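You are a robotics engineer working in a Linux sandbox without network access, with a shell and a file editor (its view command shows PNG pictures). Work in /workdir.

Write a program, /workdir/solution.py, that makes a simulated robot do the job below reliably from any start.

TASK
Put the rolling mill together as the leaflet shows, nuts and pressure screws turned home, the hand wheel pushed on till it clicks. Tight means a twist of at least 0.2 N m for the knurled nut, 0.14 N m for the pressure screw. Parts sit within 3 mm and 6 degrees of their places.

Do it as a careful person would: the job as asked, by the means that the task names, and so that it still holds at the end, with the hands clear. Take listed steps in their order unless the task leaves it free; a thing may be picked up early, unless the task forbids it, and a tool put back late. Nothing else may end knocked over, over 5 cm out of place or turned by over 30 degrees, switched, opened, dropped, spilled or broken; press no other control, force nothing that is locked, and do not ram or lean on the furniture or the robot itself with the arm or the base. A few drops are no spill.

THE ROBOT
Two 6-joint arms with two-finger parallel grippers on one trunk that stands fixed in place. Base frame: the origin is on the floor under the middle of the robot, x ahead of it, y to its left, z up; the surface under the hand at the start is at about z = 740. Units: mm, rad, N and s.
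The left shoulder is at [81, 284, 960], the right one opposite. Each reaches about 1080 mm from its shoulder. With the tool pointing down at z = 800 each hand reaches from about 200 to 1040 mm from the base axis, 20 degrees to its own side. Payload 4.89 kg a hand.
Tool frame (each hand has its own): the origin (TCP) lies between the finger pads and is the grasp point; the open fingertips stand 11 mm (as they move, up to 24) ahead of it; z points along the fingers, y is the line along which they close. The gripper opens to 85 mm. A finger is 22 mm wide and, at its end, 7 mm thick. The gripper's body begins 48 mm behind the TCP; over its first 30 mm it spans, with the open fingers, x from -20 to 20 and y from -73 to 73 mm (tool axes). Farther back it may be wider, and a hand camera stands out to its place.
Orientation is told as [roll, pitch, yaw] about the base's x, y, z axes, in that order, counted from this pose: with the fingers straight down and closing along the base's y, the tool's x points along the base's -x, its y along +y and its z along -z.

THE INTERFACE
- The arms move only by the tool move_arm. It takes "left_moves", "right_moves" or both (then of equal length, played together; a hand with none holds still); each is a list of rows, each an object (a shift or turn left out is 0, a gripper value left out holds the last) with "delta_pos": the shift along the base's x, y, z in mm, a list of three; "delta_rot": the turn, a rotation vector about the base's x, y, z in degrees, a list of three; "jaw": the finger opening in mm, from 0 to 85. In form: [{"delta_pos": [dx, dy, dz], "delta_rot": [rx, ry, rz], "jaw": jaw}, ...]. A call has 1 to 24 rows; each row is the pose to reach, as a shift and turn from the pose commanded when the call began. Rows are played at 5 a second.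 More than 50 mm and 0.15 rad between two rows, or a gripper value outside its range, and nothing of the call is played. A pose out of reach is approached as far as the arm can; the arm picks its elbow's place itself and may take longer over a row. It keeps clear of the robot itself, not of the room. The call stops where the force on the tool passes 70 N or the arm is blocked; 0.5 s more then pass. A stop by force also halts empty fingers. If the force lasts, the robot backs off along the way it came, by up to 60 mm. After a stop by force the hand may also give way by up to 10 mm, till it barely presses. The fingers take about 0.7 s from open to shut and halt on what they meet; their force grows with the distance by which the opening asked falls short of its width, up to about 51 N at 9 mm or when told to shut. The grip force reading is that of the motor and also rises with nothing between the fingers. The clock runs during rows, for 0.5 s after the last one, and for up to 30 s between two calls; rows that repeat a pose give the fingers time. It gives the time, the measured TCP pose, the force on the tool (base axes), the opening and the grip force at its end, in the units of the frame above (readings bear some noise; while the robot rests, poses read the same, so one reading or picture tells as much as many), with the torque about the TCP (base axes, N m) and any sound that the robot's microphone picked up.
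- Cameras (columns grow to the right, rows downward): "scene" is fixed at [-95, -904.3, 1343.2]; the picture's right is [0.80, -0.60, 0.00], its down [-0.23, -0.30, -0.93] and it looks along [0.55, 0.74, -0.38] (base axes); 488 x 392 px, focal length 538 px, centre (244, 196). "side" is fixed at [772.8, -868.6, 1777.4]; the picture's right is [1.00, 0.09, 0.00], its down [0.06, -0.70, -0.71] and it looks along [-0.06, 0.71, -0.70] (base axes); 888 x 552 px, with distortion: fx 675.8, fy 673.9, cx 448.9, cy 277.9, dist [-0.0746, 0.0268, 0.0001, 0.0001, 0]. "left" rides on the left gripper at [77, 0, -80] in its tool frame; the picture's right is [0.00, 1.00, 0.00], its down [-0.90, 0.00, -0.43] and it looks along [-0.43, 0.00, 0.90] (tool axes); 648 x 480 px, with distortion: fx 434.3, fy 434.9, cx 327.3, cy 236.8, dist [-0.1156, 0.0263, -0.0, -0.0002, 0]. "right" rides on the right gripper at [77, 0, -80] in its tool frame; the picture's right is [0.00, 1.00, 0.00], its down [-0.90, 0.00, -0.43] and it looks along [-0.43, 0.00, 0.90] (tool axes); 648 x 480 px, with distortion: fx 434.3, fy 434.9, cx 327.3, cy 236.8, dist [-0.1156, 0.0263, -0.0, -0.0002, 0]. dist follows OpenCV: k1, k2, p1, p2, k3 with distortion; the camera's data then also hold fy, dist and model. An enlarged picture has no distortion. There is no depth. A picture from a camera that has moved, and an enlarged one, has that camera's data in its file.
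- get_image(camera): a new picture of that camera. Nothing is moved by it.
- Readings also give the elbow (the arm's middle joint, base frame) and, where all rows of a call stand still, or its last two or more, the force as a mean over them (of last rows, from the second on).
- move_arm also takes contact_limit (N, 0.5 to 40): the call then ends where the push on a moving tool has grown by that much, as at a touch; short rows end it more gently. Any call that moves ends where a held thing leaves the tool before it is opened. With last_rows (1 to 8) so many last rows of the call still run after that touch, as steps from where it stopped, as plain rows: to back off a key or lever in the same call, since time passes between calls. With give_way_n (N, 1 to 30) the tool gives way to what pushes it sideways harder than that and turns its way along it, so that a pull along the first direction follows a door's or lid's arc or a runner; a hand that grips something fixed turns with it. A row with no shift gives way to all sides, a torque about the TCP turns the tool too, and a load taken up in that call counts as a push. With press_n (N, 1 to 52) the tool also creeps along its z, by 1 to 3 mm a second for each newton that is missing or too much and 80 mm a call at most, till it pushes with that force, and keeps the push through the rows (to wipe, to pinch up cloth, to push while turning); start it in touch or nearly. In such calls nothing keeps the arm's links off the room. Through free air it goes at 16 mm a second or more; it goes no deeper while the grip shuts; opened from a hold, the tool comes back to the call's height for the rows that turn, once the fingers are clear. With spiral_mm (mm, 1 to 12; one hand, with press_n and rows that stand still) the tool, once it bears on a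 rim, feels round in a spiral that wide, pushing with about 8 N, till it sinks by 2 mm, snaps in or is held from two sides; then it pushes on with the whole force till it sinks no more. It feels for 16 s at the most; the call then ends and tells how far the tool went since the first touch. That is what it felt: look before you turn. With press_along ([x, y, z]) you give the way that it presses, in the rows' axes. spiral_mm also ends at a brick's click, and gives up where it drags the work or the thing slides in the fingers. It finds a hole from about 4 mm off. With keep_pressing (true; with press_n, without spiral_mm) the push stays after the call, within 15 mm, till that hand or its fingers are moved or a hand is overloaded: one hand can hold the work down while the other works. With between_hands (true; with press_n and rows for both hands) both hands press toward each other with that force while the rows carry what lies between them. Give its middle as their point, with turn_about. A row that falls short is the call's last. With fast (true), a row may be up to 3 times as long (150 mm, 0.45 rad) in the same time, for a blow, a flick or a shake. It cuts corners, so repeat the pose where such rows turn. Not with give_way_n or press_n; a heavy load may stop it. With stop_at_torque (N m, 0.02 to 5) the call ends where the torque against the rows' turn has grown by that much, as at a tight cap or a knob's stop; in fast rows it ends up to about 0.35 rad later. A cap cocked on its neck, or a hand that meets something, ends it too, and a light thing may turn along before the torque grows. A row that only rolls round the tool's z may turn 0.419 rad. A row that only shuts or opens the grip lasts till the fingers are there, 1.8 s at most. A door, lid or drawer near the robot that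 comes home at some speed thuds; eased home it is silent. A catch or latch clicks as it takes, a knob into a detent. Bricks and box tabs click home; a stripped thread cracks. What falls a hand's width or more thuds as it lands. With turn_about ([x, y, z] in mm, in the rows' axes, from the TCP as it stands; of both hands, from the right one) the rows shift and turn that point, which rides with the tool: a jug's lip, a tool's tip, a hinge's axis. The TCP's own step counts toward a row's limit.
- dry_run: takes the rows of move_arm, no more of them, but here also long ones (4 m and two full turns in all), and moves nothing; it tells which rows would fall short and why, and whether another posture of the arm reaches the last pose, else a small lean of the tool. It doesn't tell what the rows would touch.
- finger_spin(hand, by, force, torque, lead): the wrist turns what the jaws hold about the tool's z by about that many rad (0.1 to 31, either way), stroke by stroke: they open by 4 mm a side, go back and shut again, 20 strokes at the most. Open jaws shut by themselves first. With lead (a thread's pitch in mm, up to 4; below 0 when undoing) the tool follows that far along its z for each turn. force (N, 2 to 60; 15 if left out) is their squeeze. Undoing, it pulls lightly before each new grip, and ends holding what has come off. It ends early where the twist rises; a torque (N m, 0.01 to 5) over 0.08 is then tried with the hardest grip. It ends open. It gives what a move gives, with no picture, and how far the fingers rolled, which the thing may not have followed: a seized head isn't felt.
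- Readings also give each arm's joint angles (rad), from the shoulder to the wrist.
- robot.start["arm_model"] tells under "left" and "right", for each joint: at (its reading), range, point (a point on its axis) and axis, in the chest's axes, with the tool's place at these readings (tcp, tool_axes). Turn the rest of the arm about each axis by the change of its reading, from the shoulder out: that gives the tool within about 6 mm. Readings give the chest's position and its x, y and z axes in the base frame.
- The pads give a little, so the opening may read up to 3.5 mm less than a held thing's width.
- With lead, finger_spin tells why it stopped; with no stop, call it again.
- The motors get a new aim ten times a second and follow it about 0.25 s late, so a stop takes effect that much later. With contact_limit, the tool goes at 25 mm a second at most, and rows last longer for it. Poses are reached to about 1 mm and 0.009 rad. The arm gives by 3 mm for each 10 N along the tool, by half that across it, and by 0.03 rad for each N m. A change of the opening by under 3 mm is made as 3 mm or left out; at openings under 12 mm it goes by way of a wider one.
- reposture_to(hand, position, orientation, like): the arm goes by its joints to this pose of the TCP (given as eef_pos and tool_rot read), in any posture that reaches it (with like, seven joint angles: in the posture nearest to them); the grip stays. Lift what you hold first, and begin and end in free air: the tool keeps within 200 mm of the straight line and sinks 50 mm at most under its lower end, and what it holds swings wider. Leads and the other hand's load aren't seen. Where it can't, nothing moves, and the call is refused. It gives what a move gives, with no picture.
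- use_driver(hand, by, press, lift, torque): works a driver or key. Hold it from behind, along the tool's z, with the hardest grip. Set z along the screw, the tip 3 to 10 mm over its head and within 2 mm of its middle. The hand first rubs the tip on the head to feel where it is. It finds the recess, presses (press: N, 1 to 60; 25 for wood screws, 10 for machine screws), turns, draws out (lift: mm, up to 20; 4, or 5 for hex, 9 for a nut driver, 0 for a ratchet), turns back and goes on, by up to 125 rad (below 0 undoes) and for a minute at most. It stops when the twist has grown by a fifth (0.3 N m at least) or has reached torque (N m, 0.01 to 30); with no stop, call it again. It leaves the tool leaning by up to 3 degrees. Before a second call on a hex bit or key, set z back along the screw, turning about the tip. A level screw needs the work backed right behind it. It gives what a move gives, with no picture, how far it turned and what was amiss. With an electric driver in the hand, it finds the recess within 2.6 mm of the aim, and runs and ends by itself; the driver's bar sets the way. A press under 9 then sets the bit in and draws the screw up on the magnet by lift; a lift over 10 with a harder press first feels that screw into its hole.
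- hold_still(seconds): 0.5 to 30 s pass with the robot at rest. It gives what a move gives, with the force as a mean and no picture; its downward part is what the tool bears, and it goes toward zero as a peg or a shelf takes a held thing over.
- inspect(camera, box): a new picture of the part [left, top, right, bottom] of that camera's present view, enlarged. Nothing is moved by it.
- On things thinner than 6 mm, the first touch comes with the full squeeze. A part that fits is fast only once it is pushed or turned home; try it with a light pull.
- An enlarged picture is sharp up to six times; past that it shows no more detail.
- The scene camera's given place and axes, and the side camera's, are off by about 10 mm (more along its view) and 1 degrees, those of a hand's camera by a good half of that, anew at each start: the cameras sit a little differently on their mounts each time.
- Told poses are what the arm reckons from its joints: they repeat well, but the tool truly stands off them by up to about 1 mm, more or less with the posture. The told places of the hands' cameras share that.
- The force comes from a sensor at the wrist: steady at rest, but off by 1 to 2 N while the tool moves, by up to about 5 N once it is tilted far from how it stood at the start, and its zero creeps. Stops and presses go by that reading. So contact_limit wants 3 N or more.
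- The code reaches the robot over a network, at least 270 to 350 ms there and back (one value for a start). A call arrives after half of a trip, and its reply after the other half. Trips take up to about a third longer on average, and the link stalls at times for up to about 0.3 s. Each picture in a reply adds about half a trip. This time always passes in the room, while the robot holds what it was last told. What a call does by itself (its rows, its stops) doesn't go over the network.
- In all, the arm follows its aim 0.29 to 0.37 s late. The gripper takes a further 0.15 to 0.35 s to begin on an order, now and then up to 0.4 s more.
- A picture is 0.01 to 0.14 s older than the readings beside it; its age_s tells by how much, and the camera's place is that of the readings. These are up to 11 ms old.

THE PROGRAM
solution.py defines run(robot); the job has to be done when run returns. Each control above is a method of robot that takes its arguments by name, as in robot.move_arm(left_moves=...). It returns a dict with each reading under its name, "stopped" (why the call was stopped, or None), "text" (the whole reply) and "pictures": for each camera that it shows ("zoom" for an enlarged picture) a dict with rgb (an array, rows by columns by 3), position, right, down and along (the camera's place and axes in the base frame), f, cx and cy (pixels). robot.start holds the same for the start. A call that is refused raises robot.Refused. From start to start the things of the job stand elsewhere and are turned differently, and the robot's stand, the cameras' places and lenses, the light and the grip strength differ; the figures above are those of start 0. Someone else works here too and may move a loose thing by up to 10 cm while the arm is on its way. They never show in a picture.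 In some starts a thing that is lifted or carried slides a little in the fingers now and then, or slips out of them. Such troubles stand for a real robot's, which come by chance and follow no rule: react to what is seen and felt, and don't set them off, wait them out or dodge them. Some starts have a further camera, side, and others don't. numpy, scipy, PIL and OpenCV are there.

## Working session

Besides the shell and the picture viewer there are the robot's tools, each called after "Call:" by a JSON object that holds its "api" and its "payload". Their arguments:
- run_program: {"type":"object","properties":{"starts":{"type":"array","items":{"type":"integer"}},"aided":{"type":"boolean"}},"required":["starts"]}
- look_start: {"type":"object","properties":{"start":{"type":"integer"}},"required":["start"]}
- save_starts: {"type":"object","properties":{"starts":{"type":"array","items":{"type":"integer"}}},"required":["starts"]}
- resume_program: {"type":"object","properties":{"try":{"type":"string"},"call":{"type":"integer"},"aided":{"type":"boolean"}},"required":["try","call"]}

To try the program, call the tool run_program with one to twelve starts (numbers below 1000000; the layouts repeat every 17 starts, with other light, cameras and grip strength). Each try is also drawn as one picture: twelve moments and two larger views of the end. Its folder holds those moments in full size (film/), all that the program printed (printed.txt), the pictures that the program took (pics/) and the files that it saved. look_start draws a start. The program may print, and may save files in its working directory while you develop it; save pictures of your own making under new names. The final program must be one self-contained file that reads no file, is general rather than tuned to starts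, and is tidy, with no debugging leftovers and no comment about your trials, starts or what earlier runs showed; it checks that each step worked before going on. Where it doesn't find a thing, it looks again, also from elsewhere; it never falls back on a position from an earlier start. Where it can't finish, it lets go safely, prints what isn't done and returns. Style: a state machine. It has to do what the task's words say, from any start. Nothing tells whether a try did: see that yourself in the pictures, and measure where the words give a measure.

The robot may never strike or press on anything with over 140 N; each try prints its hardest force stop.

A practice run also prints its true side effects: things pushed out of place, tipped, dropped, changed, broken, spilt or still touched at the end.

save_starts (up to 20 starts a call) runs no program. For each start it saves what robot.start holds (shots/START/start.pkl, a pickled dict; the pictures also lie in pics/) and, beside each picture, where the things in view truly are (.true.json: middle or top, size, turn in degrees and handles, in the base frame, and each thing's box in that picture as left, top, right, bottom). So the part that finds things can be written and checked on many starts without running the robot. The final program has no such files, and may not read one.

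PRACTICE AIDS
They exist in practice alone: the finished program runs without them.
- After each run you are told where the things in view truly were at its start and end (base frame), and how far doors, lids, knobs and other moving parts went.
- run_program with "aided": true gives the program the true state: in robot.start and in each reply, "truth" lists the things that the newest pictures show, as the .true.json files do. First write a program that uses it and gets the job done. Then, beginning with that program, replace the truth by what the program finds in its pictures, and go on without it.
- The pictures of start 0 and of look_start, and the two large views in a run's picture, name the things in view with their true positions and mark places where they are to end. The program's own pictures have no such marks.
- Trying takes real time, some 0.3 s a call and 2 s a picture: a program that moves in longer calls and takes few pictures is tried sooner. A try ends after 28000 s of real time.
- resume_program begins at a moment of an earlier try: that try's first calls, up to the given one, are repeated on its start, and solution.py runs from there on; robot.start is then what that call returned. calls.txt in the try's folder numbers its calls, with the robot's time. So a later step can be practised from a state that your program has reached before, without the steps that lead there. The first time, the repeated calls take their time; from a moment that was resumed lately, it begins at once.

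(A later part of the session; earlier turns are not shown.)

View /workdir/view/a.png

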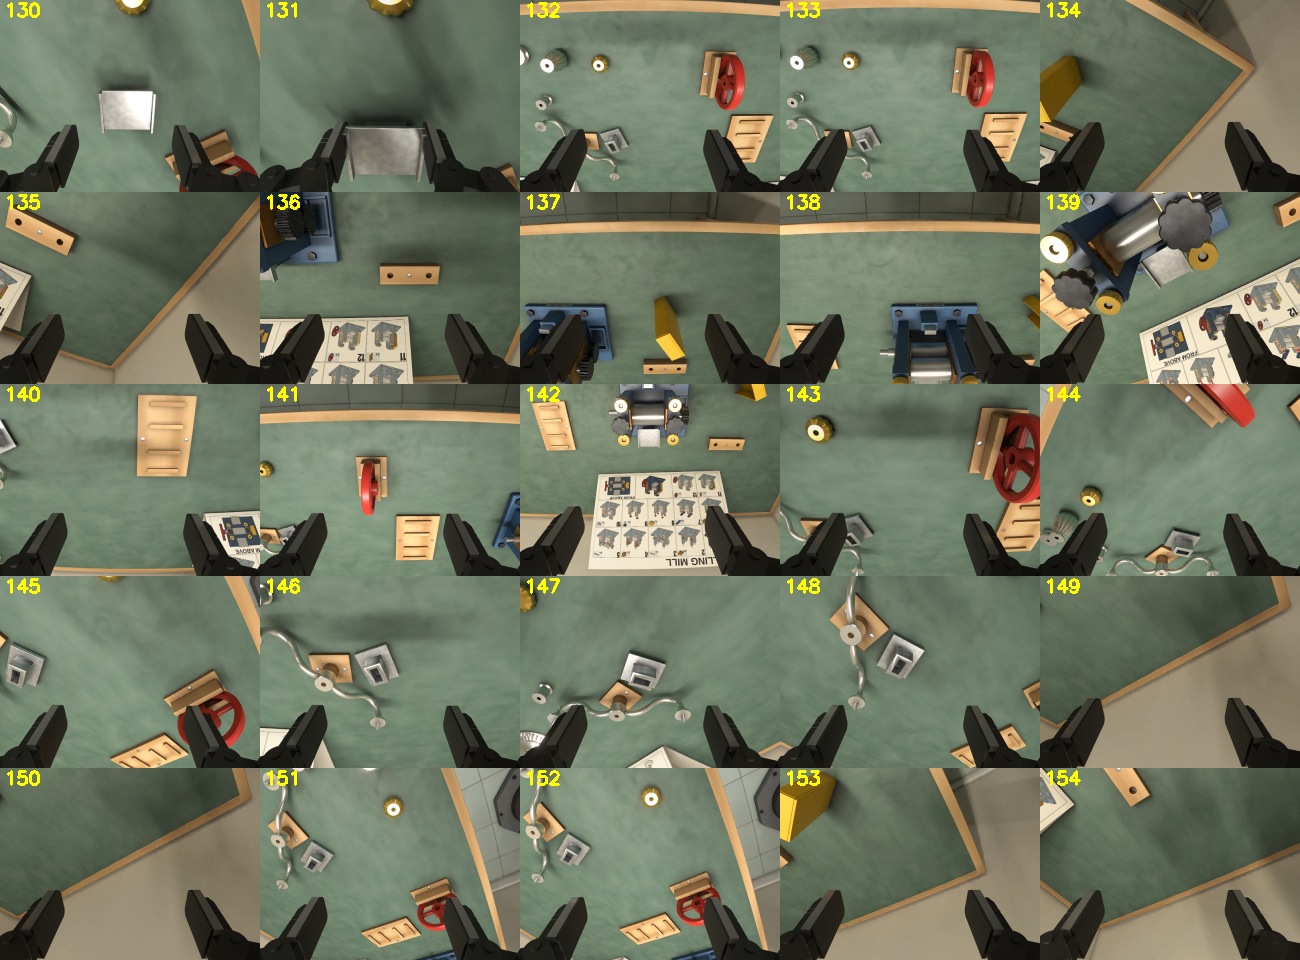

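```bash
cd /workdir && n=$(grep -n 'DROP hand' runs/034_start119/log.txt | head -1 | cut -d: -f1); sed -n "$((n+1)),$((n+135))p" runs/034_start119/log.txt | grep -v '\[p' | sed 's/stopped in row. . (right hand): //' | cut -c1-150
```

```text
  #460 t=2051 move r1 [26] -> [ 601.2 -319.6  971.5] F[-0.2  0.7  1. ] w26.4 g0.0  heard: thud
  #461 t=2053 move r3 [0] -> [ 601.2 -319.6  971.5] F[-0.2  1.   1.1] w0.0 g37.3 
!! Setback: dropped
== recover step 19 hand wheel cpu 89
== search step 19 hand wheel cpu 89
  #462 t=2055 move r4 [85] -> [ 505.7 -332.4  976.4] F[-1.   1.2  1.2] w85.1 g0.2 
lacking [] []
== choose step 19 hand wheel cpu 91
plan right hand wheel [ 750.87 -428.53  750.64] tilt 45.23 skew 0 w 10 goal None
== approach step 19 hand wheel cpu 93
  #464 t=2062 move r11 [24] -> [ 686.7 -448.7  817.9] F[ 0.7 -0.5  1.8] w23.7 g0.0 
seen 0.71 [ 1.36 -1.17  0.35  0.03  0.07  2.91]
== grasp step 19 hand wheel cpu 93
  #466 t=2066 move r7 contact=5.0 -> [ 727.5 -465.3  775.2] F[ 0.7 -0.1  1.7] w23.7 g0.0 
  #467 t=2068 move r1 [0] -> [ 727.3 -465.4  775.1] F[ 0.8 -0.6  1.9] w11.5 g52.0 
held 0.78 [-3.21 -4.28 -0.58  0.08  0.11 -0.73] [ 0.58  0.23 -0.09 -0.13  0.67  0.47]
  #469 t=2070 move r3  -> [ 727.5 -465.5  815.3] F[ 0.8 -0.8 -1.8] w11.5 g51.1 
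== carry step 19 hand wheel cpu 93
  #470 t=2076 move r24  -> [663.1 -94.6 940.3] F[-1.   1.3  1.1] w11.5 g51.7 
  #471 t=2078 move r4  -> [663.2 -94.8 815.1] F[-1.4  1.9  1.8] w11.5 g51.4 
== align step 19 hand wheel cpu 94
hold 0.71 [-0.6   0.14  0.4  -0.1  -0.13  0.47]
error [-0.41 -0.04 -0.52  0.13 -0.42  0.57]
  #473 t=2080 move r1 contact=5.0 -> [662.7 -90.2 814.2] F[-2.3  0.8  1.5] w11.5 g51.9 
hold 0.72 [-0.02  0.17  0.04 -0.01  0.02  0.06]
error [0.26 0.09 0.05 0.17 0.08 0.05]
== insert step 19 hand wheel cpu 95
  #475 t=2083 move r5 contact=7.0 -> [663.1 -80.6 814.2] F[-1.3  1.   1.2] w11.5 g51.9 STOP stopped in row 5 (right hand): the force on the tool chang
short 13.42
  #476 t=2101 move r8 press_n=12 press_a=[-0.  1.  0.] spiral_=4 -> [661.5 -79.7 810. ] F[-1.2 -7.3 -2.2] w11.2 g51.6 
     TEXT the right tool went since the first touch: [-1.2, 0.6, -4.3] torque [-0.72, -0.02, -0.52]
  #477 t=2102 move r1  -> [660.2 -80.9 810.5] F[-1.1  1.   1.1] w11.5 g51.9 
  #478 t=2103 move r4 contact=7.0 -> [660.5 -80.  810.9] F[-1.6 -0.8  1.5] w11.2 g51.5 STOP stopped in row 3 (right hand): the force on the tool chang
short 12.21
!! Setback: the hand wheel does not go in
== recover step 19 hand wheel cpu 95
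== withdraw step 19 hand wheel cpu 95
  #479 t=2105 move r2  -> [660.5 -95.1 811. ] F[-1.8  1.8  1.5] w11.2 g51.9 
== carry step 19 hand wheel cpu 95
  #480 t=2106 move r1  -> [663.5 -95.3 815.6] F[-1.5  1.4  1.2] w11.2 g51.1 
== align step 19 hand wheel cpu 95
hold 0.41 [-8.64 -0.17  3.83 -0.75  0.54  3.13]
== withdraw step 19 hand wheel cpu 95
  #482 t=2108 move r1  -> [663.5 -95.3 815.6] F[-1.8  1.3  1.3] w11.2 g51.7 
== carry step 19 hand wheel cpu 95
  #483 t=2110 move r3  -> [661.6 -93.4 816.7] F[-1.4  1.3  1.4] w11.2 g51.9 
== align step 19 hand wheel cpu 95
hold 0.56 [ 2.78 -0.13  2.1  -0.59  4.04  2.31]
== withdraw step 19 hand wheel cpu 96
  #485 t=2112 move r1  -> [661.6 -93.4 816.7] F[-1.4  1.1  1.3] w11.2 g51.7 
== put_back step 19 hand wheel cpu 96
== put_down step 19 hand wheel cpu 96
  #486 t=2118 move r24  -> [ 725.3 -442.3  910.7] F[ 0.8  0.2 -0.3] w11.2 g51.8 
  #487 t=2120 move r4  -> [ 719.3 -462.1  816.7] F[ 1.1 -0.5 -0.3] w11.2 g51.6 
hold 0.7 [ 3.02  0.   -5.06 -0.18 -0.47  0.91]
  #489 t=2122 move r2 contact=5.0 -> [ 725.4 -463.2  801. ] F[ 1.1  0.2 -0.6] w11.2 g51.9 
  #490 t=2124 move r6 contact=5.0 -> [ 725.7 -463.4  774.8] F[ 1.6 -0.5  2.1] w11.2 g51.8 
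  #491 t=2126 move r1 [24] -> [ 725.5 -463.5  773.7] F[ 0.7 -0.3  2.6] w23.7 g0.1 
  #492 t=2128 move r3  -> [ 683.1 -447.6  812.8] F[0.8 0.1 2.5] w23.7 g0.0 
== choose step 19 hand wheel cpu 96
plan right hand wheel [ 747.18 -432.76  750.12] tilt 45.05 skew 0 w 10 goal None
== approach step 19 hand wheel cpu 98
  #493 t=2136 move r24 [24] -> [ 694.9 -474.5  817.3] F[-1.4  1.2  4.4] w23.7 g0.0 
seen 0.57 [-1.89  2.37  0.5   0.02 -0.06  3.94]
== grasp step 19 hand wheel cpu 99
  #495 t=2140 move r7 contact=5.0 -> [ 701.8 -431.   775.2] F[-2.   1.2  4.4] w23.7 g0.1 
  #496 t=2142 move r1 [0] -> [ 701.8 -430.8  775.3] F[-1.4  2.6  5. ] w10.9 g51.8 
held 0.74 [-2.01 -1.65  0.51  0.09 -0.3  -0.16] [-0.27  0.04  0.34 -0.29  0.56 -0.98]
  #498 t=2144 move r3  -> [ 701.9 -430.7  815.7] F[-1.9  1.4  1.5] w10.4 g51.5 
== carry step 19 hand wheel cpu 99
  #499 t=2150 move r24  -> [ 749.8 -218.9  924. ] F[-1.9  1.4  1.3] w10.4 g51.5 
  #500 t=2154 move r15  -> [742.1 -94.6 805.1] F[-1.7  0.8  1.5] w10.4 g51.5 
== align step 19 hand wheel cpu 99
hold 0.74 [-1.78 -0.16  2.29  0.84 -0.14  3.3 ]
== withdraw step 19 hand wheel cpu 100
  #502 t=2157 move r1  -> [742.9 -94.2 805.7] F[-1.5  1.2  1.3] w10.4 g52.1 
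== carry step 19 hand wheel cpu 100
  #503 t=2159 move r4  -> [739.5 -94.9 821.7] F[-1.2  1.9  1.1] w10.4 g51.5 
== align step 19 hand wheel cpu 100
hold 0.7 [ 0.12 -0.02 -0.14  0.09  0.02  0.43]
error [-0.4  -1.03 -0.   -0.14  0.14 -0.01]
  #505 t=2161 move r1 contact=5.0 -> [739.1 -91.3 821.1] F[-1.8  1.   1.9] w10.4 g51.7 
hold 0.7 [ 0.14 -0.02 -0.13  0.11  0.03  0.38]
error [ 0.07  0.1   0.37 -0.13  0.12  0.  ]
== insert step 19 hand wheel cpu 101
  #507 t=2164 move r6 contact=7.0 -> [739.2 -68.7 820.6] F[-2.7 -1.5  0.7] w10.4 g51.9 STOP stopped in row 6 (right hand): the force on the tool chang
short 0.85
== release step 19 hand wheel cpu 101
  #508 t=2167 move r1 [18] -> [738.9 -68.  821.5] F[-1.8  1.   4.6] w17.6 g0.1 
  #509 t=2168 move r2  -> [ 731.4 -103.5  855.4] F[-2.   1.8  3.9] w17.6 g0.0 
== verify step 19 hand wheel cpu 101
  #510 t=2173 move r18 [85] -> [627.3 -42.6 974. ] F[-0.3  1.1  0.4] w84.8 g0.0 
seat 0.66 2.12
== push_home step 19 hand wheel cpu 102
  #512 t=2180 move r19 [13] -> [707.1 -96.8 839.6] F[-1.2  2.   3.7] w12.8 g0.0 
  #513 t=2182 move r3 contact=5.0 -> [702.9 -80.3 815.5] F[-1.4  1.3  3.5] w12.8 g0.0 
  #514 t=2184 move r4 contact=5.0 -> [703.  -75.4 815.6] F[-1.6  0.1  3.3] w12.8 g0.1 STOP stopped in row 4 (right hand): the force on the tool change
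  #515 t=2186 move r8 press_n=20 press_a=[-0.  1.  0.] -> [703.2 -74.7 816.2] F[ -4.5 -20.6   3.6] w13.1 g1.1 
  #516 t=2189 move r8 press_n=35 press_a=[-0.  1.  0.] -> [703.4 -74.3 816.4] F[ -6.  -35.    3.3] w13.1 g2.2 
  #517 t=2192 move r8 press_n=44 press_a=[-0.  1.  0.] -> [703.5 -73.2 816.6] F[ -8.5 -44.2   5. ] w13.6 g3.7  heard: snap
  #518 t=2194 move r4  -> [703.1 -73.9 815.9] F[-0.9 -4.1  5.5] w12.8 g0.0 
  #519 t=2195 move r1  -> [701.7 -76.7 815.1] F[-1.4  1.6  3.7] w12.8 g0.1 
  #520 t=2196 move r2  -> [706.5 -97.1 838.7] F[-1.8  2.5  2.7] w12.8 g0.0 
== verify step 19 hand wheel cpu 103
  #521 t=2201 move r17  -> [627.6 -43.2 973.3] F[0.  1.2 0.7] w12.8 g0.0 
  #522 t=2203 move r1 [85] -> [627.7 -43.3 973.2] F[0.  1.4 0.9] w85.1 g0.1 
seat 0.66 0.18
== review step 20  cpu 103
  #524 t=2206 move r5 [85] -> [757.3  49.4 941.5] F[-0.9  1.9  0.2] w85.1 g0.1 
seat 0.78 -0.81
  #526 t=2209 move r6 [85] -> [597.1  49.4 935.9] F[-0.5  0.7  1.1] w85.1 g0.0 
seat 0.79 1.32
  #528 t=2212 move r6 [85] -> [664.3 155.9 936.4] F[-0.5  1.4  1. ] w85.1 g0.0 
seat 0.92 -0.85
== finish step 20  cpu 104
  #530 t=2218 move r24  -> [ 368.3 -565.2 1177.2] F[-0.4  1.9  1.1] w85.1 g0.0 
  #531 t=2220 move r2  -> [ 291.6 -559.4 1150.8] F[-0.3  1.6  0.7] w85.1 g0.1 
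```

```bash
cd /workdir && ls && wc -l src/*.py && cat build.py
```

```text
build.py
dev.py
devhook.py
drops.py
e1.py
e2.py
e3.py
e4.py
e5.py
ed.py
exlib.py
kin0.py
leaf.py
leaflets.pkl
lint.py
m_cal.py
m_f2.py
m_frame.py
m_joint.py
m_parts.py
m_w.py
mont.py
mounts0.pkl
mounts1.pkl
mounts2.pkl
o1.txt
o2.txt
pics
runs
sheet.py
shots
show.py
show2.py
solution.py
src
src_v1
src_v2
src_v3
src_v4
src_v5
start0
stats.py
t1.py
t10.py
t11.py
t12.py
t13.py
t14.py
t15.py
t16.py
t17.py
t18.py
t19.py
t2.py
t20.py
t21.py
t22.py
t23.py
t3.py
t4.py
t5.py
t6.py
t7.py
t8.py
t9.py
tr.py
tri.py
view
x_drop.py
x_dry.py
x_room.py
x_room2.py
x_slip.py
x_wheel.py
   224 src/a_geometry.py
   337 src/b_parts.py
   186 src/c_vision.py
   174 src/d_arm.py
   202 src/e_bench.py
   342 src/f_search.py
   279 src/g_plan.py
   190 src/h_crew.py
   460 src/z_job.py
  2394 total
import glob,sys,pickle,base64,zlib,re
s=''.join(open(f).read() for f in sorted(glob.glob('/workdir/src/*.py')))
if 'final' in sys.argv: s=re.sub(r'(?m)^ *note\(.*\n','',s)
else: s+=open('/workdir/devhook.py').read()
for a in sys.argv[1:]:
    if a.endswith('.py'): s+='\n'+open(a).read()
    elif a.endswith('.pkl'):
        s+='\nRESUME = '+repr(base64.b64encode(zlib.compress(open(a,'rb').read())).decode())+'\n'; print('resume at call',pickle.load(open(a,'rb'))['calls'])
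    elif '=' in a: s+='\n'+a+'\n'
open('/workdir/solution.py','w').write(s)
compile(s,'solution.py','exec'); print(len(s.splitlines()),'lines')
```

```bash
cd /workdir && cat src/a_geometry.py src/b_parts.py
```

```text
"""Puts a small rolling mill together with a two-armed robot.

The hand cameras find each part by fitting a model of its edges to their pictures. A planner chooses an arm and a grip
that suit both the way the part lies and its seat, and the state machine `Job`, at the end of this file, fits the parts
in the leaflet's order, checking each before it goes on. Lengths are in mm; angles are in degrees, joint angles in rad.
"""

import contextlib
import copy
import functools
import itertools
import re
from collections import Counter, namedtuple
from dataclasses import dataclass, field, replace

import cv2
import numpy as np
from scipy.optimize import least_squares
from scipy.spatial import ConvexHull
from scipy.spatial.transform import Rotation

# ---------------------------------------------------------------- geometry

X, Y, Z = np.eye(3)
# Gaps wider than this are not told apart.
FAR = 30.0


def pose(x=0.0, y=0.0, z=0.0, roll=0.0, pitch=0.0, yaw=0.0):
    """4x4 transform from a position in mm and angles in degrees."""
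    result = np.eye(4)
    result[:3, :3] = Rotation.from_euler("xyz", [roll, pitch, yaw], degrees=True).as_matrix()
    result[:3, 3] = x, y, z
    return result


def twist(step):
    """4x4 transform from a shift in mm and a rotation vector in degrees."""
    result = np.eye(4)
    result[:3, :3] = cv2.Rodrigues(np.radians(np.array(step[3:], float)))[0]
    result[:3, 3] = step[:3]
    return result


def inverse(transform):
    return np.linalg.inv(transform)


def apply(transform, points):
    return np.asarray(points, float) @ transform[:3, :3].T + transform[:3, 3]


def shifted(transform, shift):
    result = transform.copy()
    result[:3, 3] += shift
    return result


def raised(transform, height):
    return shifted(transform, (0, 0, height))


def difference(start, end):
    """Shift and rotation vector (degrees), in base axes, that lead from one pose to another."""
    turn = Rotation.from_matrix(end[:3, :3] @ start[:3, :3].T).as_rotvec(degrees=True)
    return np.concatenate([end[:3, 3] - start[:3, 3], turn])


def moved(transform, step):
    """The pose after a shift and a turn about its own origin, both in base axes."""
    result = shifted(transform, step[:3])
    result[:3, :3] = twist(step)[:3, :3] @ transform[:3, :3]
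    return result


def unit(vectors):
    return vectors / np.maximum(np.linalg.norm(vectors, axis=-1, keepdims=True), 1e-9)


def heading(transform):
    return float(np.degrees(np.arctan2(transform[1, 0], transform[0, 0])))


def angle_between(first, second):
    return float(np.degrees(np.arccos(np.clip(np.dot(first, second), -1, 1))))


class Prism:
    """A convex, counter-clockwise outline drawn out along a coordinate axis."""

    def __init__(self, outline, low, high, axis=2):
        outline = np.asarray(outline, float)
        count = len(outline)
        bottom, top = (np.roll(np.c_[outline, np.full(count, level)], axis + 1, 1) for level in (low, high))
        up = np.tile(np.eye(3)[axis], (count, 1))
        sides = unit(np.cross(np.roll(bottom, -1, 0) - bottom, up))
        self.normals = np.vstack([sides, up[0], -up[0]])
        self.offsets = np.r_[(sides * bottom).sum(1), high, -low]
        self.corners = np.vstack([bottom, top])
        self.edges = np.stack([np.vstack([bottom, top, bottom]),
                               np.vstack([np.roll(bottom, -1, 0), np.roll(top, -1, 0), top]),
                               np.vstack([sides, sides, sides]),
                               np.vstack([-up, up, np.roll(sides, 1, 0)])], 1)

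    def placed(self, transform):
        result = copy.copy(self)
        result.normals = self.normals @ transform[:3, :3].T
        result.offsets = self.offsets + result.normals @ transform[:3, 3]
        result.corners = apply(transform, self.corners)
        result.edges = self.edges @ transform[:3, :3].T
        result.edges[:, :2] += transform[:3, 3]
        return result


def box(x0, x1, y0, y1, z0, z1):
    x0, x1 = sorted((x0, x1))
    y0, y1 = sorted((y0, y1))
    return Prism([(x0, y0), (x1, y0), (x1, y1), (x0, y1)], z0, z1)


def circle(radius, centre=(0, 0), count=32):
    angles = np.arange(count) * 2 * np.pi / count
    return np.c_[np.cos(angles), np.sin(angles)] * radius + centre


def cylinder(radius, low, high, centre=(0, 0), axis=2, count=32):
    return Prism(circle(radius, centre, count), low, high, axis)


def bar(start, end, radius, half_width):
    """A link with round ends between two pivots in the y-z plane."""
    ends = np.vstack([circle(radius, start, 8), circle(radius, end, 8)])
    return Prism(ends[ConvexHull(ends).vertices], -half_width, half_width, 0)


def mark(outline, level, facing=1, axis=2):
    """Edges of a closed line that lies on a flat face, such as the mouth of a hole."""
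    starts = np.roll(np.c_[outline, np.full(len(outline), level)], axis + 1, 1)
    normals = np.tile(facing * np.eye(3)[axis], (len(outline), 1))
    return np.stack([starts, np.roll(starts, -1, 0), normals, normals], 1)


class Shape:
    """A rigid thing: a union of prisms, with points sampled along its edges.

    `plain` prisms hide what lies behind them but have no edges worth matching.
    """

    def __init__(self, prisms, marks=(), plain=(), spacing=2.0):
        self.prisms = prisms
        solids = list(prisms) + list(plain)
        self.normals = np.vstack([solid.normals for solid in solids])
        self.offsets = np.concatenate([solid.offsets for solid in solids])
        self.first = np.cumsum([0] + [len(solid.offsets) for solid in solids[:-1]])
        self.hulls = [solid.corners for solid in solids]
        self.corners = np.vstack(self.hulls)
        self.low, self.high = self.corners.min(0), self.corners.max(0)
        self.centre = (self.low + self.high) / 2
        self.radius = np.linalg.norm(self.corners - self.centre, axis=1).max()
        edges = np.vstack([solid.edges for solid in prisms] + list(marks))
        lengths = np.linalg.norm(edges[:, 1] - edges[:, 0], axis=1)
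        counts = np.maximum(1, (lengths / spacing).astype(int))
        index = np.repeat(np.arange(len(edges)), counts)
        share = np.concatenate([(np.arange(count) + 0.5) / count for count in counts])
        start, end, one, other = edges[index].transpose(1, 0, 2)
        points = start + share[:, None] * (end - start)
        keep = np.ones(len(points), bool)
        for probe in (one + other, one - 0.5 * other, other - 0.5 * one):
            keep &= self.distance(points + 0.1 * probe) > 0
        self.points, self.tangents = points[keep], unit(end - start)[keep]
        self.one, self.other = one[keep], other[keep]
        bend = (self.one * self.other).sum(1)
        self.smooth = (bend > 0.85) & (bend < 0.99999)
        probes = np.vstack([self.corners, self.points])
        self.probes = probes[np.unique(np.round(probes / 3), axis=0, return_index=True)[1]]

    def core(self):
        """Some points spread through the inside."""
        points = np.random.default_rng(0).uniform(self.low, self.high, (2000, 3))
        return points[self.distance(points) < -0.5][:120]

    def distance(self, points):
        """Signed distance to the surface; a lower bound outside."""
        return np.maximum.reduceat(points @ self.normals.T - self.offsets, self.first, 1).min(1)

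    def nearest(self, points, radii=0.0):
        """The least distance to any of the points, or to balls round them; FAR at most."""
        radii = np.broadcast_to(radii, len(points))
        rough = np.maximum(self.low - points, points - self.high).max(1)
        near = rough - radii < FAR
        if not near.any():
            return FAR
        return min(FAR, (np.maximum(self.distance(points[near]), rough[near]) - radii[near]).min())

    def gap(self, place, other, other_place):
        """The distance between this shape and another one, each at its place; FAR at most."""
        into = inverse(other_place) @ place
        if np.linalg.norm(apply(into, self.centre) - other.centre) > self.radius + other.radius + FAR:
            return FAR
        return min(other.nearest(apply(into, self.probes)), self.nearest(apply(inverse(into), other.corners)))

    def hides(self, points, eye):
        """Which of the points cannot be seen from the eye."""
        rays = points - eye
        share = np.clip(rays @ (self.centre - eye) / (rays ** 2).sum(1), 0, 1)
        hidden = np.linalg.norm(eye + share[:, None] * rays - self.centre, axis=1) < self.radius
        outside = points[hidden] @ self.normals.T - self.offsets
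        slope = (eye @ self.normals.T - self.offsets) - outside
        slope[np.abs(slope) < 1e-9] = 1e-9
        crossing = -outside / slope
        enter = np.maximum.reduceat(np.where(slope < 0, crossing, 0.0), self.first, 1)
        leave = np.minimum.reduceat(np.where(slope > 0, crossing, 1.0), self.first, 1)
        hidden[hidden] = (np.maximum(enter, 0) < np.minimum(leave, 1)).any(1)
        return hidden

    def visible(self, eye):
        """Indices of the edge points that show from the eye."""
        sight = unit(eye - self.points)
        one, other = (self.one * sight).sum(1), (self.other * sight).sum(1)
        facing = np.where(self.smooth, one * other < 0, np.maximum(one, other) > 0.1)
        index = np.flatnonzero(facing)
        lifted = self.points[index] + 0.15 * (self.one[index] + self.other[index])
        return index[~self.hides(lifted, eye)]


# ---------------------------------------------------------------- the gripper


def fingertip(opening):
    """How far the fingertips stand ahead of the TCP."""
    return np.sqrt(57.15 ** 2 - (opening / 2 - 5.5) ** 2) - 32.5


def pad_shape():
    """The pad of the finger on +y, with its inner face at y = 0 and its tip at z = 0."""
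    arc = [(5 * np.cos(angle) - 5, 5 * np.sin(angle) + 6) for angle in np.linspace(0, np.pi / 2, 7)]
    outline = [(-37.5, -11)] + [(z, -x) for z, x in arc[::-1]] + arc + [(-37.5, 11)]
    return Shape([Prism(outline, 0, 6.55, 1)], [np.array([[(11, 1.55, -37.5), (11, 1.55, -5), X, X]])],
                 [box(-7.5, 7.5, 6.55, 12.5, -47.5, -7)], 0.7)


@functools.cache
def hand_shape(opening, camera=True):
    """The gripper in the tool's frame."""
    inner, tip = opening / 2, fingertip(opening)
    swing = np.radians(29) - np.arcsin((inner - 5.5) / 57.15)
    solids = [box(-15, 15, -24, 24, -70, -50), box(-15, 15, -42, 42, -100, -66), cylinder(39, -150, -94, count=12),
              box(-53, -28, -18, 18, -118, -80)]
    if camera:
        solids += [box(60, 99, -15, 15, -118, -80), box(35, 62, -7, 7, -128, -98)]
    for side in (1, -1):
        knuckle = (side * (30.6 + 32 * np.cos(swing)), 32 * np.sin(swing) - 83.5)
        pivot, heel = (side * (inner + 7.7), tip - 44.5), (side * (inner + 25.7), tip - 51)
        solids += [bar((side * 13.2, -77.5), pivot, 6, 19.5), bar((side * 30.6, -83.5), knuckle, 8, 13.6),
                   bar(knuckle, heel, 6, 13.6), bar(pivot, heel, 6, 9),
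                   box(-7.5, 7.5, side * (inner + 6), side * (inner + 13), tip - 45, tip - 7),
                   box(-11, 11, side * inner, side * (inner + 7), tip - 37.5, tip)]
    return Shape(solids, spacing=3)


PAD = pad_shape()

# ---------------------------------------------------------------- the parts

GREEN, BLUE, RED, GOLD, GLARE, DARK, GREY = range(7)


@dataclass(eq=False)
class Grip:
    """A pose of the tool in a part's frame. Only a `firm` grip will do to fit the part.

    twins: the turns of the part at which the grip can be taken, where that is not at all of them.
    """
    tool: np.ndarray
    width: float
    cost: float
    firm: bool
    twins: list = None


def pinches(point, across, width, toward, tilts, depths=(4,), cost=0.0, firm=True, aside=0.0):
    """Grips that close along `across`, with the fingertips `depths` beyond a point and tilted about that line.

    aside: how far tilted fingers are drawn up along their tips, to pinch a low part with their corners.
    """
    grips = []
    for tilt, depth, flip in itertools.product(tilts, depths, (1, -1)):
        tool = np.eye(4)
        tool[:3, 1], tool[:3, 2] = flip * across, twist(np.r_[0, 0, 0, tilt * across])[:3, :3] @ toward
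        tool[:3, 0] = np.cross(tool[:3, 1], tool[:3, 2])
        tool[:3, 3] = point + tool[:3, :3] @ (-aside * np.sign(tool[:3, 0] @ toward), 0, depth - fingertip(width))
        grips.append(Grip(tool, width, cost + min(abs(tilt), 60) / 10 + 0.4 * (depths[0] - depth), firm))
    return grips


def turns(axis, step):
    return [twist(np.r_[0, 0, 0, angle * axis]) for angle in range(0, 360, step)]


@dataclass(eq=False)
class Kind:
    """What a sort of thing looks like, how it can lie and be held, and which turns leave it the same.

    downs: the directions in its own frame that can point down when it lies on the table.
    spin: the axis about which it looks the same at any angle.
    stand: its pose over the table when it stands in its holder.
    contents: for a holder, the parts that come in it, and where.
    rivals: turns that change it, but leave most of its edges where they were.
    hollow: its inside and outside are told apart by colour alone.
    pushes: poses of the fingertips just short of where they can push it into its seat.
    """
    name: str
    shape: Shape
    colours: tuple
    downs: list = field(default_factory=lambda: [-Z])
    twins: list = field(default_factory=lambda: turns(Z, 180))
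    spin: np.ndarray = None
    grips: list = ()
    stand: np.ndarray = None
    contents: list = ()
    rivals: list = ()
    hollow: bool = False
    pushes: list = ()

    def __post_init__(self):
        distinct = {}
        for grip in sorted(self.grips, key=lambda grip: grip.cost):
            distinct.setdefault(min(tuple(np.round(twin @ grip.tool, 2).flat) for twin in self.twins), grip)
        self.grips = list(distinct.values())
        top = np.array([0, 0, self.shape.high[2] + 3])
        if not self.pushes:
            self.pushes = pinches(top, Y, 13, -Z, (0,), (0,)) + pinches(top + 3 * Z, Y, 13, -Z, (20, -20), (0,))
        self.rests = [self.resting(down) for down in self.downs]

    @property
    def sure(self):
        """The score above which it is taken to be there. The round parts in the holders show few of their edges."""
        return 0.5 if self.stand is None else 0.37

    def resting(self, down):
        """Its pose over the table with a direction of its own pointing down."""
        rest = np.eye(4)
        rest[:3, :3] = Rotation.align_vectors([-Z], [down])[0].as_matrix()
        middle = apply(rest, self.shape.centre)
        return shifted(rest, (-middle[0], -middle[1], -apply(rest, self.shape.corners)[:, 2].min()))

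    def leanings(self):
        """Poses like the resting ones, spread over all the ways in which it can lean on something."""
        poses, taken = [], np.zeros((1, 3))
        for down in unit(np.vstack([self.downs, np.random.default_rng(0).normal(size=(3000, 3))])):
            if (taken @ down).max() < (0.97 if self.spin is None else 0.995):
                poses.append(self.resting(down))
                taken = np.vstack([taken, [twin[:3, :3] @ down for twin in self.twins]])
        return [rest for rest in poses if apply(rest, self.shape.centre)[2] < 45]


SLIGHT = (0, 5, -5, 10, -10, 15, -15, 20, -20, 30, -30, 40, -40)
STEEP = (37, -37, 45, -45, 53, -53, 60, -60)
AROUND = range(-165, 181, 15)
FLIPS = [pose(), pose(yaw=180), pose(roll=180), pose(pitch=180)]


def flips(height):
    return [pose(z=height / 2) @ flip @ pose(z=-height / 2) for flip in FLIPS]


def frame_shape():
    solids = [box(-79, 79, -75.8, 107.7, 0, 12.6), box(-29, 29, 68.4, 72.4, 12.6, 23.5),
              box(-29, 29, 99.3, 103.3, 12.6, 23.5)]
    bolts = []
    for a in (1, -1):
        solids += [box(-18.25, 18.25, a * 41.35, a * 62.65, 12.6, 41.7), box(a * 29, a * 33, 68.4, 103.3, 12.6, 23.5),
                   box(a * 52.7, a * 70.9, -16.9, 16.9, 12.6, 55.3), box(a * 57.5, a * 66.5, -10.7, 10.7, 55.3, 71.6)]
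        for b in (1, -1):
            stud = (a * 35, b * 52)
            solids += [box(a * 18.25, a * 46.65, b * 41.35, b * 62.65, 12.6, 136.7),
                       cylinder(4, 136.7, 160.3, stud, count=12), cylinder(3, 160.3, 161.3, stud, count=12)]
            bolts.append(cylinder(9, 12.6, 20.2, (a * 67, b * 62), count=8))
    return Shape(solids, plain=bolts)


def bearing(name, height, groove_above, groove_below, pinch_height):
    xs = -9.45 * np.cos(np.linspace(0, np.pi, 9))
    groove = np.sqrt(np.maximum(9.45 ** 2 - xs ** 2, 0))
    top, bottom = height - groove_above * groove, groove_below * groove
    solids = [Prism([(bottom[i], xs[i]), (top[i], xs[i]), (top[i + 1], xs[i + 1]), (bottom[i + 1], xs[i + 1])],
                    -15, 15, 1) for i in range(8)]
    for a in (1, -1):
        solids += [box(a * 9.45, a * 17.5, -11.55, 11.55, 0, height),
                   box(a * 9.45, a * 22.5, 11.55, 15, 0, height), box(a * 9.45, a * 22.5, -15, -11.55, 0, height)]
    middle = np.array([0, 0, height / 2])
    grips = pinches(pinch_height * Z, Y, 30, -Z, SLIGHT, (5, 3))
    grips += pinches(middle, Y, 30, -Z, AROUND, (6, 2, -2), 3, False)
    for side in (1, -1):
        grips += pinches(middle + 9 * side * Y, X, 45, -side * Y, range(-75, 76, 15), (8, 3, 0), 5, False)
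    same_ends = groove_above == groove_below
    return Kind(name, Shape(solids, spacing=1.2), (GOLD, GLARE), [-Z, Y, X] + [Z] * (not same_ends),
                flips(height) if same_ends else turns(Z, 180), grips=grips, rivals=flips(height)[3:] * (not same_ends))


def roller(name, shaft_end, tip_end):
    sections = [(20, -36, 36), (9, shaft_end, 77), (21.3, 77, 91)] + [(6, tip_end, shaft_end)] * (tip_end < shaft_end)
    shape = Shape([cylinder(*section, axis=1) for section in sections], spacing=1.5)
    grips = pinches(4 * Y, X, 40, -Z, (0, 8, -8, 16, -16, 24, -24), (8,))
    grips += [grip for y in (4, 22, -22) for grip in pinches(y * Y, X, 40, -Z, SLIGHT, (7, 3), 5, y == 4)]
    grips += [grip for y in (50, 56) for grip in pinches(y * Y, X, 18, -Z, (0,), (12, 6), y / 3, False)]
    return Kind(name, shape, (GREY, GLARE, DARK), twins=turns(Y, 10), spin=Y, grips=grips, stand=pose(z=27))


def plate():
    holes = [mark(circle(radius, (x, 0), 16), level, facing) for x, radius in ((-35, 4.75), (0, 5.5), (35, 4.75))
             for level, facing in ((12, 1), (0, -1))]
    grips = pinches(7 * Z, Y, 24, -Z, SLIGHT, (4.5, 3, 1, -1))
    grips += pinches(7 * Z, Y, 24, -Z, (40, -40, 45, -45, 50, -50), (-3, -5), 4, False)
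    grips += pinches(6 * Z, Z, 12, -Y, (0, 20, -20), (2, -3), 4, False)
    return Kind("bridge plate", Shape([box(-48, 48, -12, 12, 0, 12)], holes, spacing=1.2), (BLUE,), [-Z, Y],
                flips(12), grips=grips)


def nut():
    shape = Shape([cylinder(12.4, 4.5, 14), cylinder(11.7, 14, 14.8), cylinder(8.1, 0, 4.5)],
                  [mark(circle(4.35), 14.8), mark(circle(4.35), 0, -1)], spacing=1)
    grips = pinches(9 * Z, Y, 24.8, -Z, (0,), (5.5,))
    grips += pinches(9 * Z, Y, 24.8, -Z, [*SLIGHT[3:], *AROUND], (5, 2.5, 0), 12, False)
    grips += pinches(7.5 * Z, Y, 24.8, Z, STEEP, (3,), 12, False, 8)
    return Kind("knurled nut", shape, (GOLD, GLARE), [-Z, Z, X], turns(Z, 15), Z, grips)


def screw():
    lobes = [cylinder(6.2, 37.5, 47.8, centre, count=12) for centre in circle(11.6, count=10)]
    shape = Shape([cylinder(4.55, 0, 37.5, count=16), cylinder(13, 37.5, 47.8, count=10), *lobes], spacing=1.2)
    grips = pinches(43.1 * Z, Y, 34, -Z, (0,), (7,))
    grips += pinches(43.1 * Z, Y, 34, -Z, AROUND, (5, 2), 12, False)
    grips += pinches(20.6 * Z, Y, 9, Z, STEEP, (6,), 16, False)
    return Kind("pressure screw", shape, (DARK, GREY), [Z, (1, 0, -0.345)], turns(Z, 36), grips=grips,
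                stand=pose(z=3.4))


def feed_table():
    shape = Shape([box(-24, 24, -25.3, 25.3, 22.5, 25.3), box(-24, 24, 25.3, 28, 22.5, 32.3),
                   box(-24, 24, -28, -25.3, 22.5, 32.3), box(-12, 12, -17, 17, 0, 22.5)], spacing=1.2)
    grips = [grip for x in (0, 9, -9, 15, -15, 19, -19)
             for grip in pinches((x, 0, 27), Y, 56, -Z, (*SLIGHT, 8, -8, 12, -12), (9,), (x / 12) ** 2)]
    grips += pinches(25 * Z, Y, 56, -Z, AROUND, (6,), 4, False) + pinches(24 * Z, X, 48, -Z, AROUND, (8,), 5, False)
    grips += pinches(9 * Z, Y, 34, Z, STEEP, (4,), 5, False) + pinches(9 * Z, X, 24, Z, STEEP, (2,), 6, False)
    return Kind("feed table", shape, (GREY, GLARE), [-Z, Z, (0, 1, -0.49), (1, 0, -0.53)], grips=grips)


def guard():
    shape = Shape([box(-27.8, 27.8, 9.9, 12.4, 0, 118), box(-25.3, 25.3, -12.4, 9.9, 115.5, 118),
                   box(-27.8, -25.3, -12.4, 9.9, 0, 118), box(25.3, 27.8, -12.4, 9.9, 0, 118)], spacing=1.5)
    grips = pinches((0, 2, 102), X, 55.6, -Z, (*SLIGHT, 50, -50, 60, -60), (8, 3))
    grips += pinches((0, 0, 102), Y, 24.8, -Z, AROUND, (8,), 6, False)
    grips += pinches((0, 0, 75), X, 55.6, -Z, AROUND, (6, 1), 4, False)
    return Kind("gear guard", shape, (GOLD, GLARE), [-Z, Y, -Y, X, -X, Z], [pose()], grips=grips,
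                rivals=flips(118)[1:], hollow=True)


def wheel():
    outer, bevel, inner = (circle(radius, count=36) for radius in (47, 45, 39))
    solids = [cylinder(13, -5, 14, axis=1)]
    for i, j in zip(range(-1, 35), range(36)):
        solids += [Prism([inner[i], bevel[i], bevel[j], inner[j]], -7, 7, 1),
                   Prism([bevel[i], outer[i], outer[j], bevel[j]], -5, 5, 1)]
    bore = [mark(circle(6.25), 14, 1, 1), mark(circle(6.25), -5, -1, 1)]
    grips = pinches(43 * Z, Y, 14, -Z, (0,), (14, 6)) + pinches(43 * Z, Y, 14, -Z, (20, -20), (8,), 3)
    for angle, side in itertools.product((45, 38, 52), (Y, -Y)):
        outward = pose(pitch=angle)[:3, 2]
        between_spokes = pinches(43 * outward, outward, 10, side, STEEP, (3,), 6, aside=7)
        grips += [replace(grip, twins=turns(Y, 90)) for grip in between_spokes]
    pushes = [Grip(pose(y=-15, roll=-90 - tilt) @ pose(0, 6, 5 - fingertip(13), yaw=yaw), 13, 0, False)
              for tilt in (45, 35, 55) for yaw in (-90, 90)]
    return Kind("hand wheel", Shape(solids, bore, spacing=1.5), (RED,), [-Y, Y, -Z], turns(Y, 10), Y, grips,
                stand=pose(z=52.2), pushes=pushes)


FRAME = Kind("frame", frame_shape(), (BLUE,), twins=[pose()])
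SADDLE = bearing("saddle bearing", 20, True, False, 10)
DOUBLE = bearing("double bearing", 40.5, True, True, 28)
ARCH = bearing("arch bearing", 32, False, True, 26)
LONG_ROLLER = roller("long roller", -82, -99)
SHORT_ROLLER = roller("short roller", -70, -70)
PLATE, NUT, SCREW, FEED_TABLE, GUARD, WHEEL = plate(), nut(), screw(), feed_table(), guard(), wheel()
PARTS = [SADDLE, DOUBLE, ARCH, LONG_ROLLER, SHORT_ROLLER, PLATE, NUT, SCREW, FEED_TABLE, GUARD, WHEEL]

RIBS = [box(x + a * 19, x + a * 23, -30, 30, 7, 12) for x in (43, -43) for a in (1, -1)]
HOLDERS = [
    Kind("roller cradle", Shape([box(-74.5, 74.5, -49.7, 49.7, 0, 7), *RIBS]), (GOLD, GREY, GLARE, DARK),
         twins=[pose()], contents=[(LONG_ROLLER, pose(-43, 0, 27)), (SHORT_ROLLER, pose(43, 0, 27))]),
    Kind("wheel stand", Shape([box(-45, 45, -30, 30, 0, 5), box(-40, 40, 8, 18, 5, 29), box(-40, 40, -18, -8, 5, 29)]),
         (GOLD, RED), twins=[pose()], contents=[(WHEEL, pose(z=52.2))]),
    Kind("screw block", Shape([box(-18, 18, -55, 55, 0, 20)]), (GOLD, DARK, GREY),
         contents=[(SCREW, pose(0, 36, 3.4)), (SCREW, pose(0, -36, 3.4))]),
]

LEAFLET = Kind("leaflet", Shape([Prism([(0, 0), (263, 154), (0, 195)], -212, 212, 1)], spacing=8),
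               (BLUE, RED, GOLD, GLARE, DARK, GREY), twins=[pose()])

# What stands round the bench, in the frame's coordinates: the table top, two walls and a window sill.
GREEN_TOP = Shape([box(x, x + 106, y, y + 112, -1, 0) for x in range(-228, 408, 106) for y in range(-596, 524, 112)],
                  spacing=500)
TABLE = Shape([box(-250, 445, -1500, 550, -60, 0)], spacing=100)
ROOM = Shape([box(-1200, 600, 548, 700, -60, 1200), box(443, 600, -1500, 700, -60, 1200),
              box(-1200, -395, 487, 560, 258, 294)], spacing=100)
# The wrist, with its housings, gives the sill a wider berth.
BERTH = Shape([box(-1200, -375, 445, 560, 240, 310)], spacing=100)
# The robot's own stand, in the base frame.
STAND = Shape([box(-200, 180, -600, 600, 0, 800)], spacing=100)

# ---------------------------------------------------------------- the leaflet

# `length` is how far before its seat a part stands on its thread.
Thread = namedtuple("Thread", "lead length torque")


@dataclass(eq=False)
class Step:
    """One part and its seat in the frame's coordinates.

    way: the direction in which it goes in; entry: how far before the seat it can first touch the mill;
    rim: how far before the seat it has to find its guide; slack: how far it may slide home by itself.
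    """
    kind: Kind
    seat: np.ndarray
    entry: float
    rim: float
    slack: float = 0.0
    thread: Thread = None
    way: np.ndarray = field(default_factory=lambda: -Z)

    @property
    def clicks(self):
        return self.kind is WHEEL

    @property
    def guided(self):
        """So near to its seat the part has surely found its guide."""
        return self.thread.length + 1.5 if self.thread else self.slack + 3.5

    def leaving(self, tool):
        """The pose to which the open hand draws back from the seat."""
        return raised(tool, self.entry + 10) if self.way[2] else tool @ pose(z=-50)


def leaflet():
    sides = (52, -52)
    return [
        *(Step(SADDLE, pose(0, y, 42), 120, 95, 14) for y in sides),
        Step(LONG_ROLLER, pose(z=62), 120, 20),
        *(Step(DOUBLE, pose(0, y, 62), 100, 75, 2) for y in sides),
        Step(SHORT_ROLLER, pose(z=102.6), 80, 20),
        *(Step(ARCH, pose(0, y, 102.8), 59, 35, 3) for y in sides),
        *(Step(PLATE, pose(0, y, 137), 25, 25) for y in sides),
        *(Step(NUT, pose(x, y, 149), 13, 13, thread=Thread(1.25, 8.8, 0.3)) for x in (35, -35) for y in sides),
        *(Step(SCREW, pose(0, y, 137.9), 30, 12, thread=Thread(1.25, 7.8, 0.21)) for y in sides),
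        *(Step(FEED_TABLE, pose(x, 0, 56), 110, 16) for x in (62, -62)),
        Step(GUARD, pose(0, 85.8, 14), 175, 10),
        Step(WHEEL, pose(0, -96, 62), 18, 18, way=Y),
    ]
```

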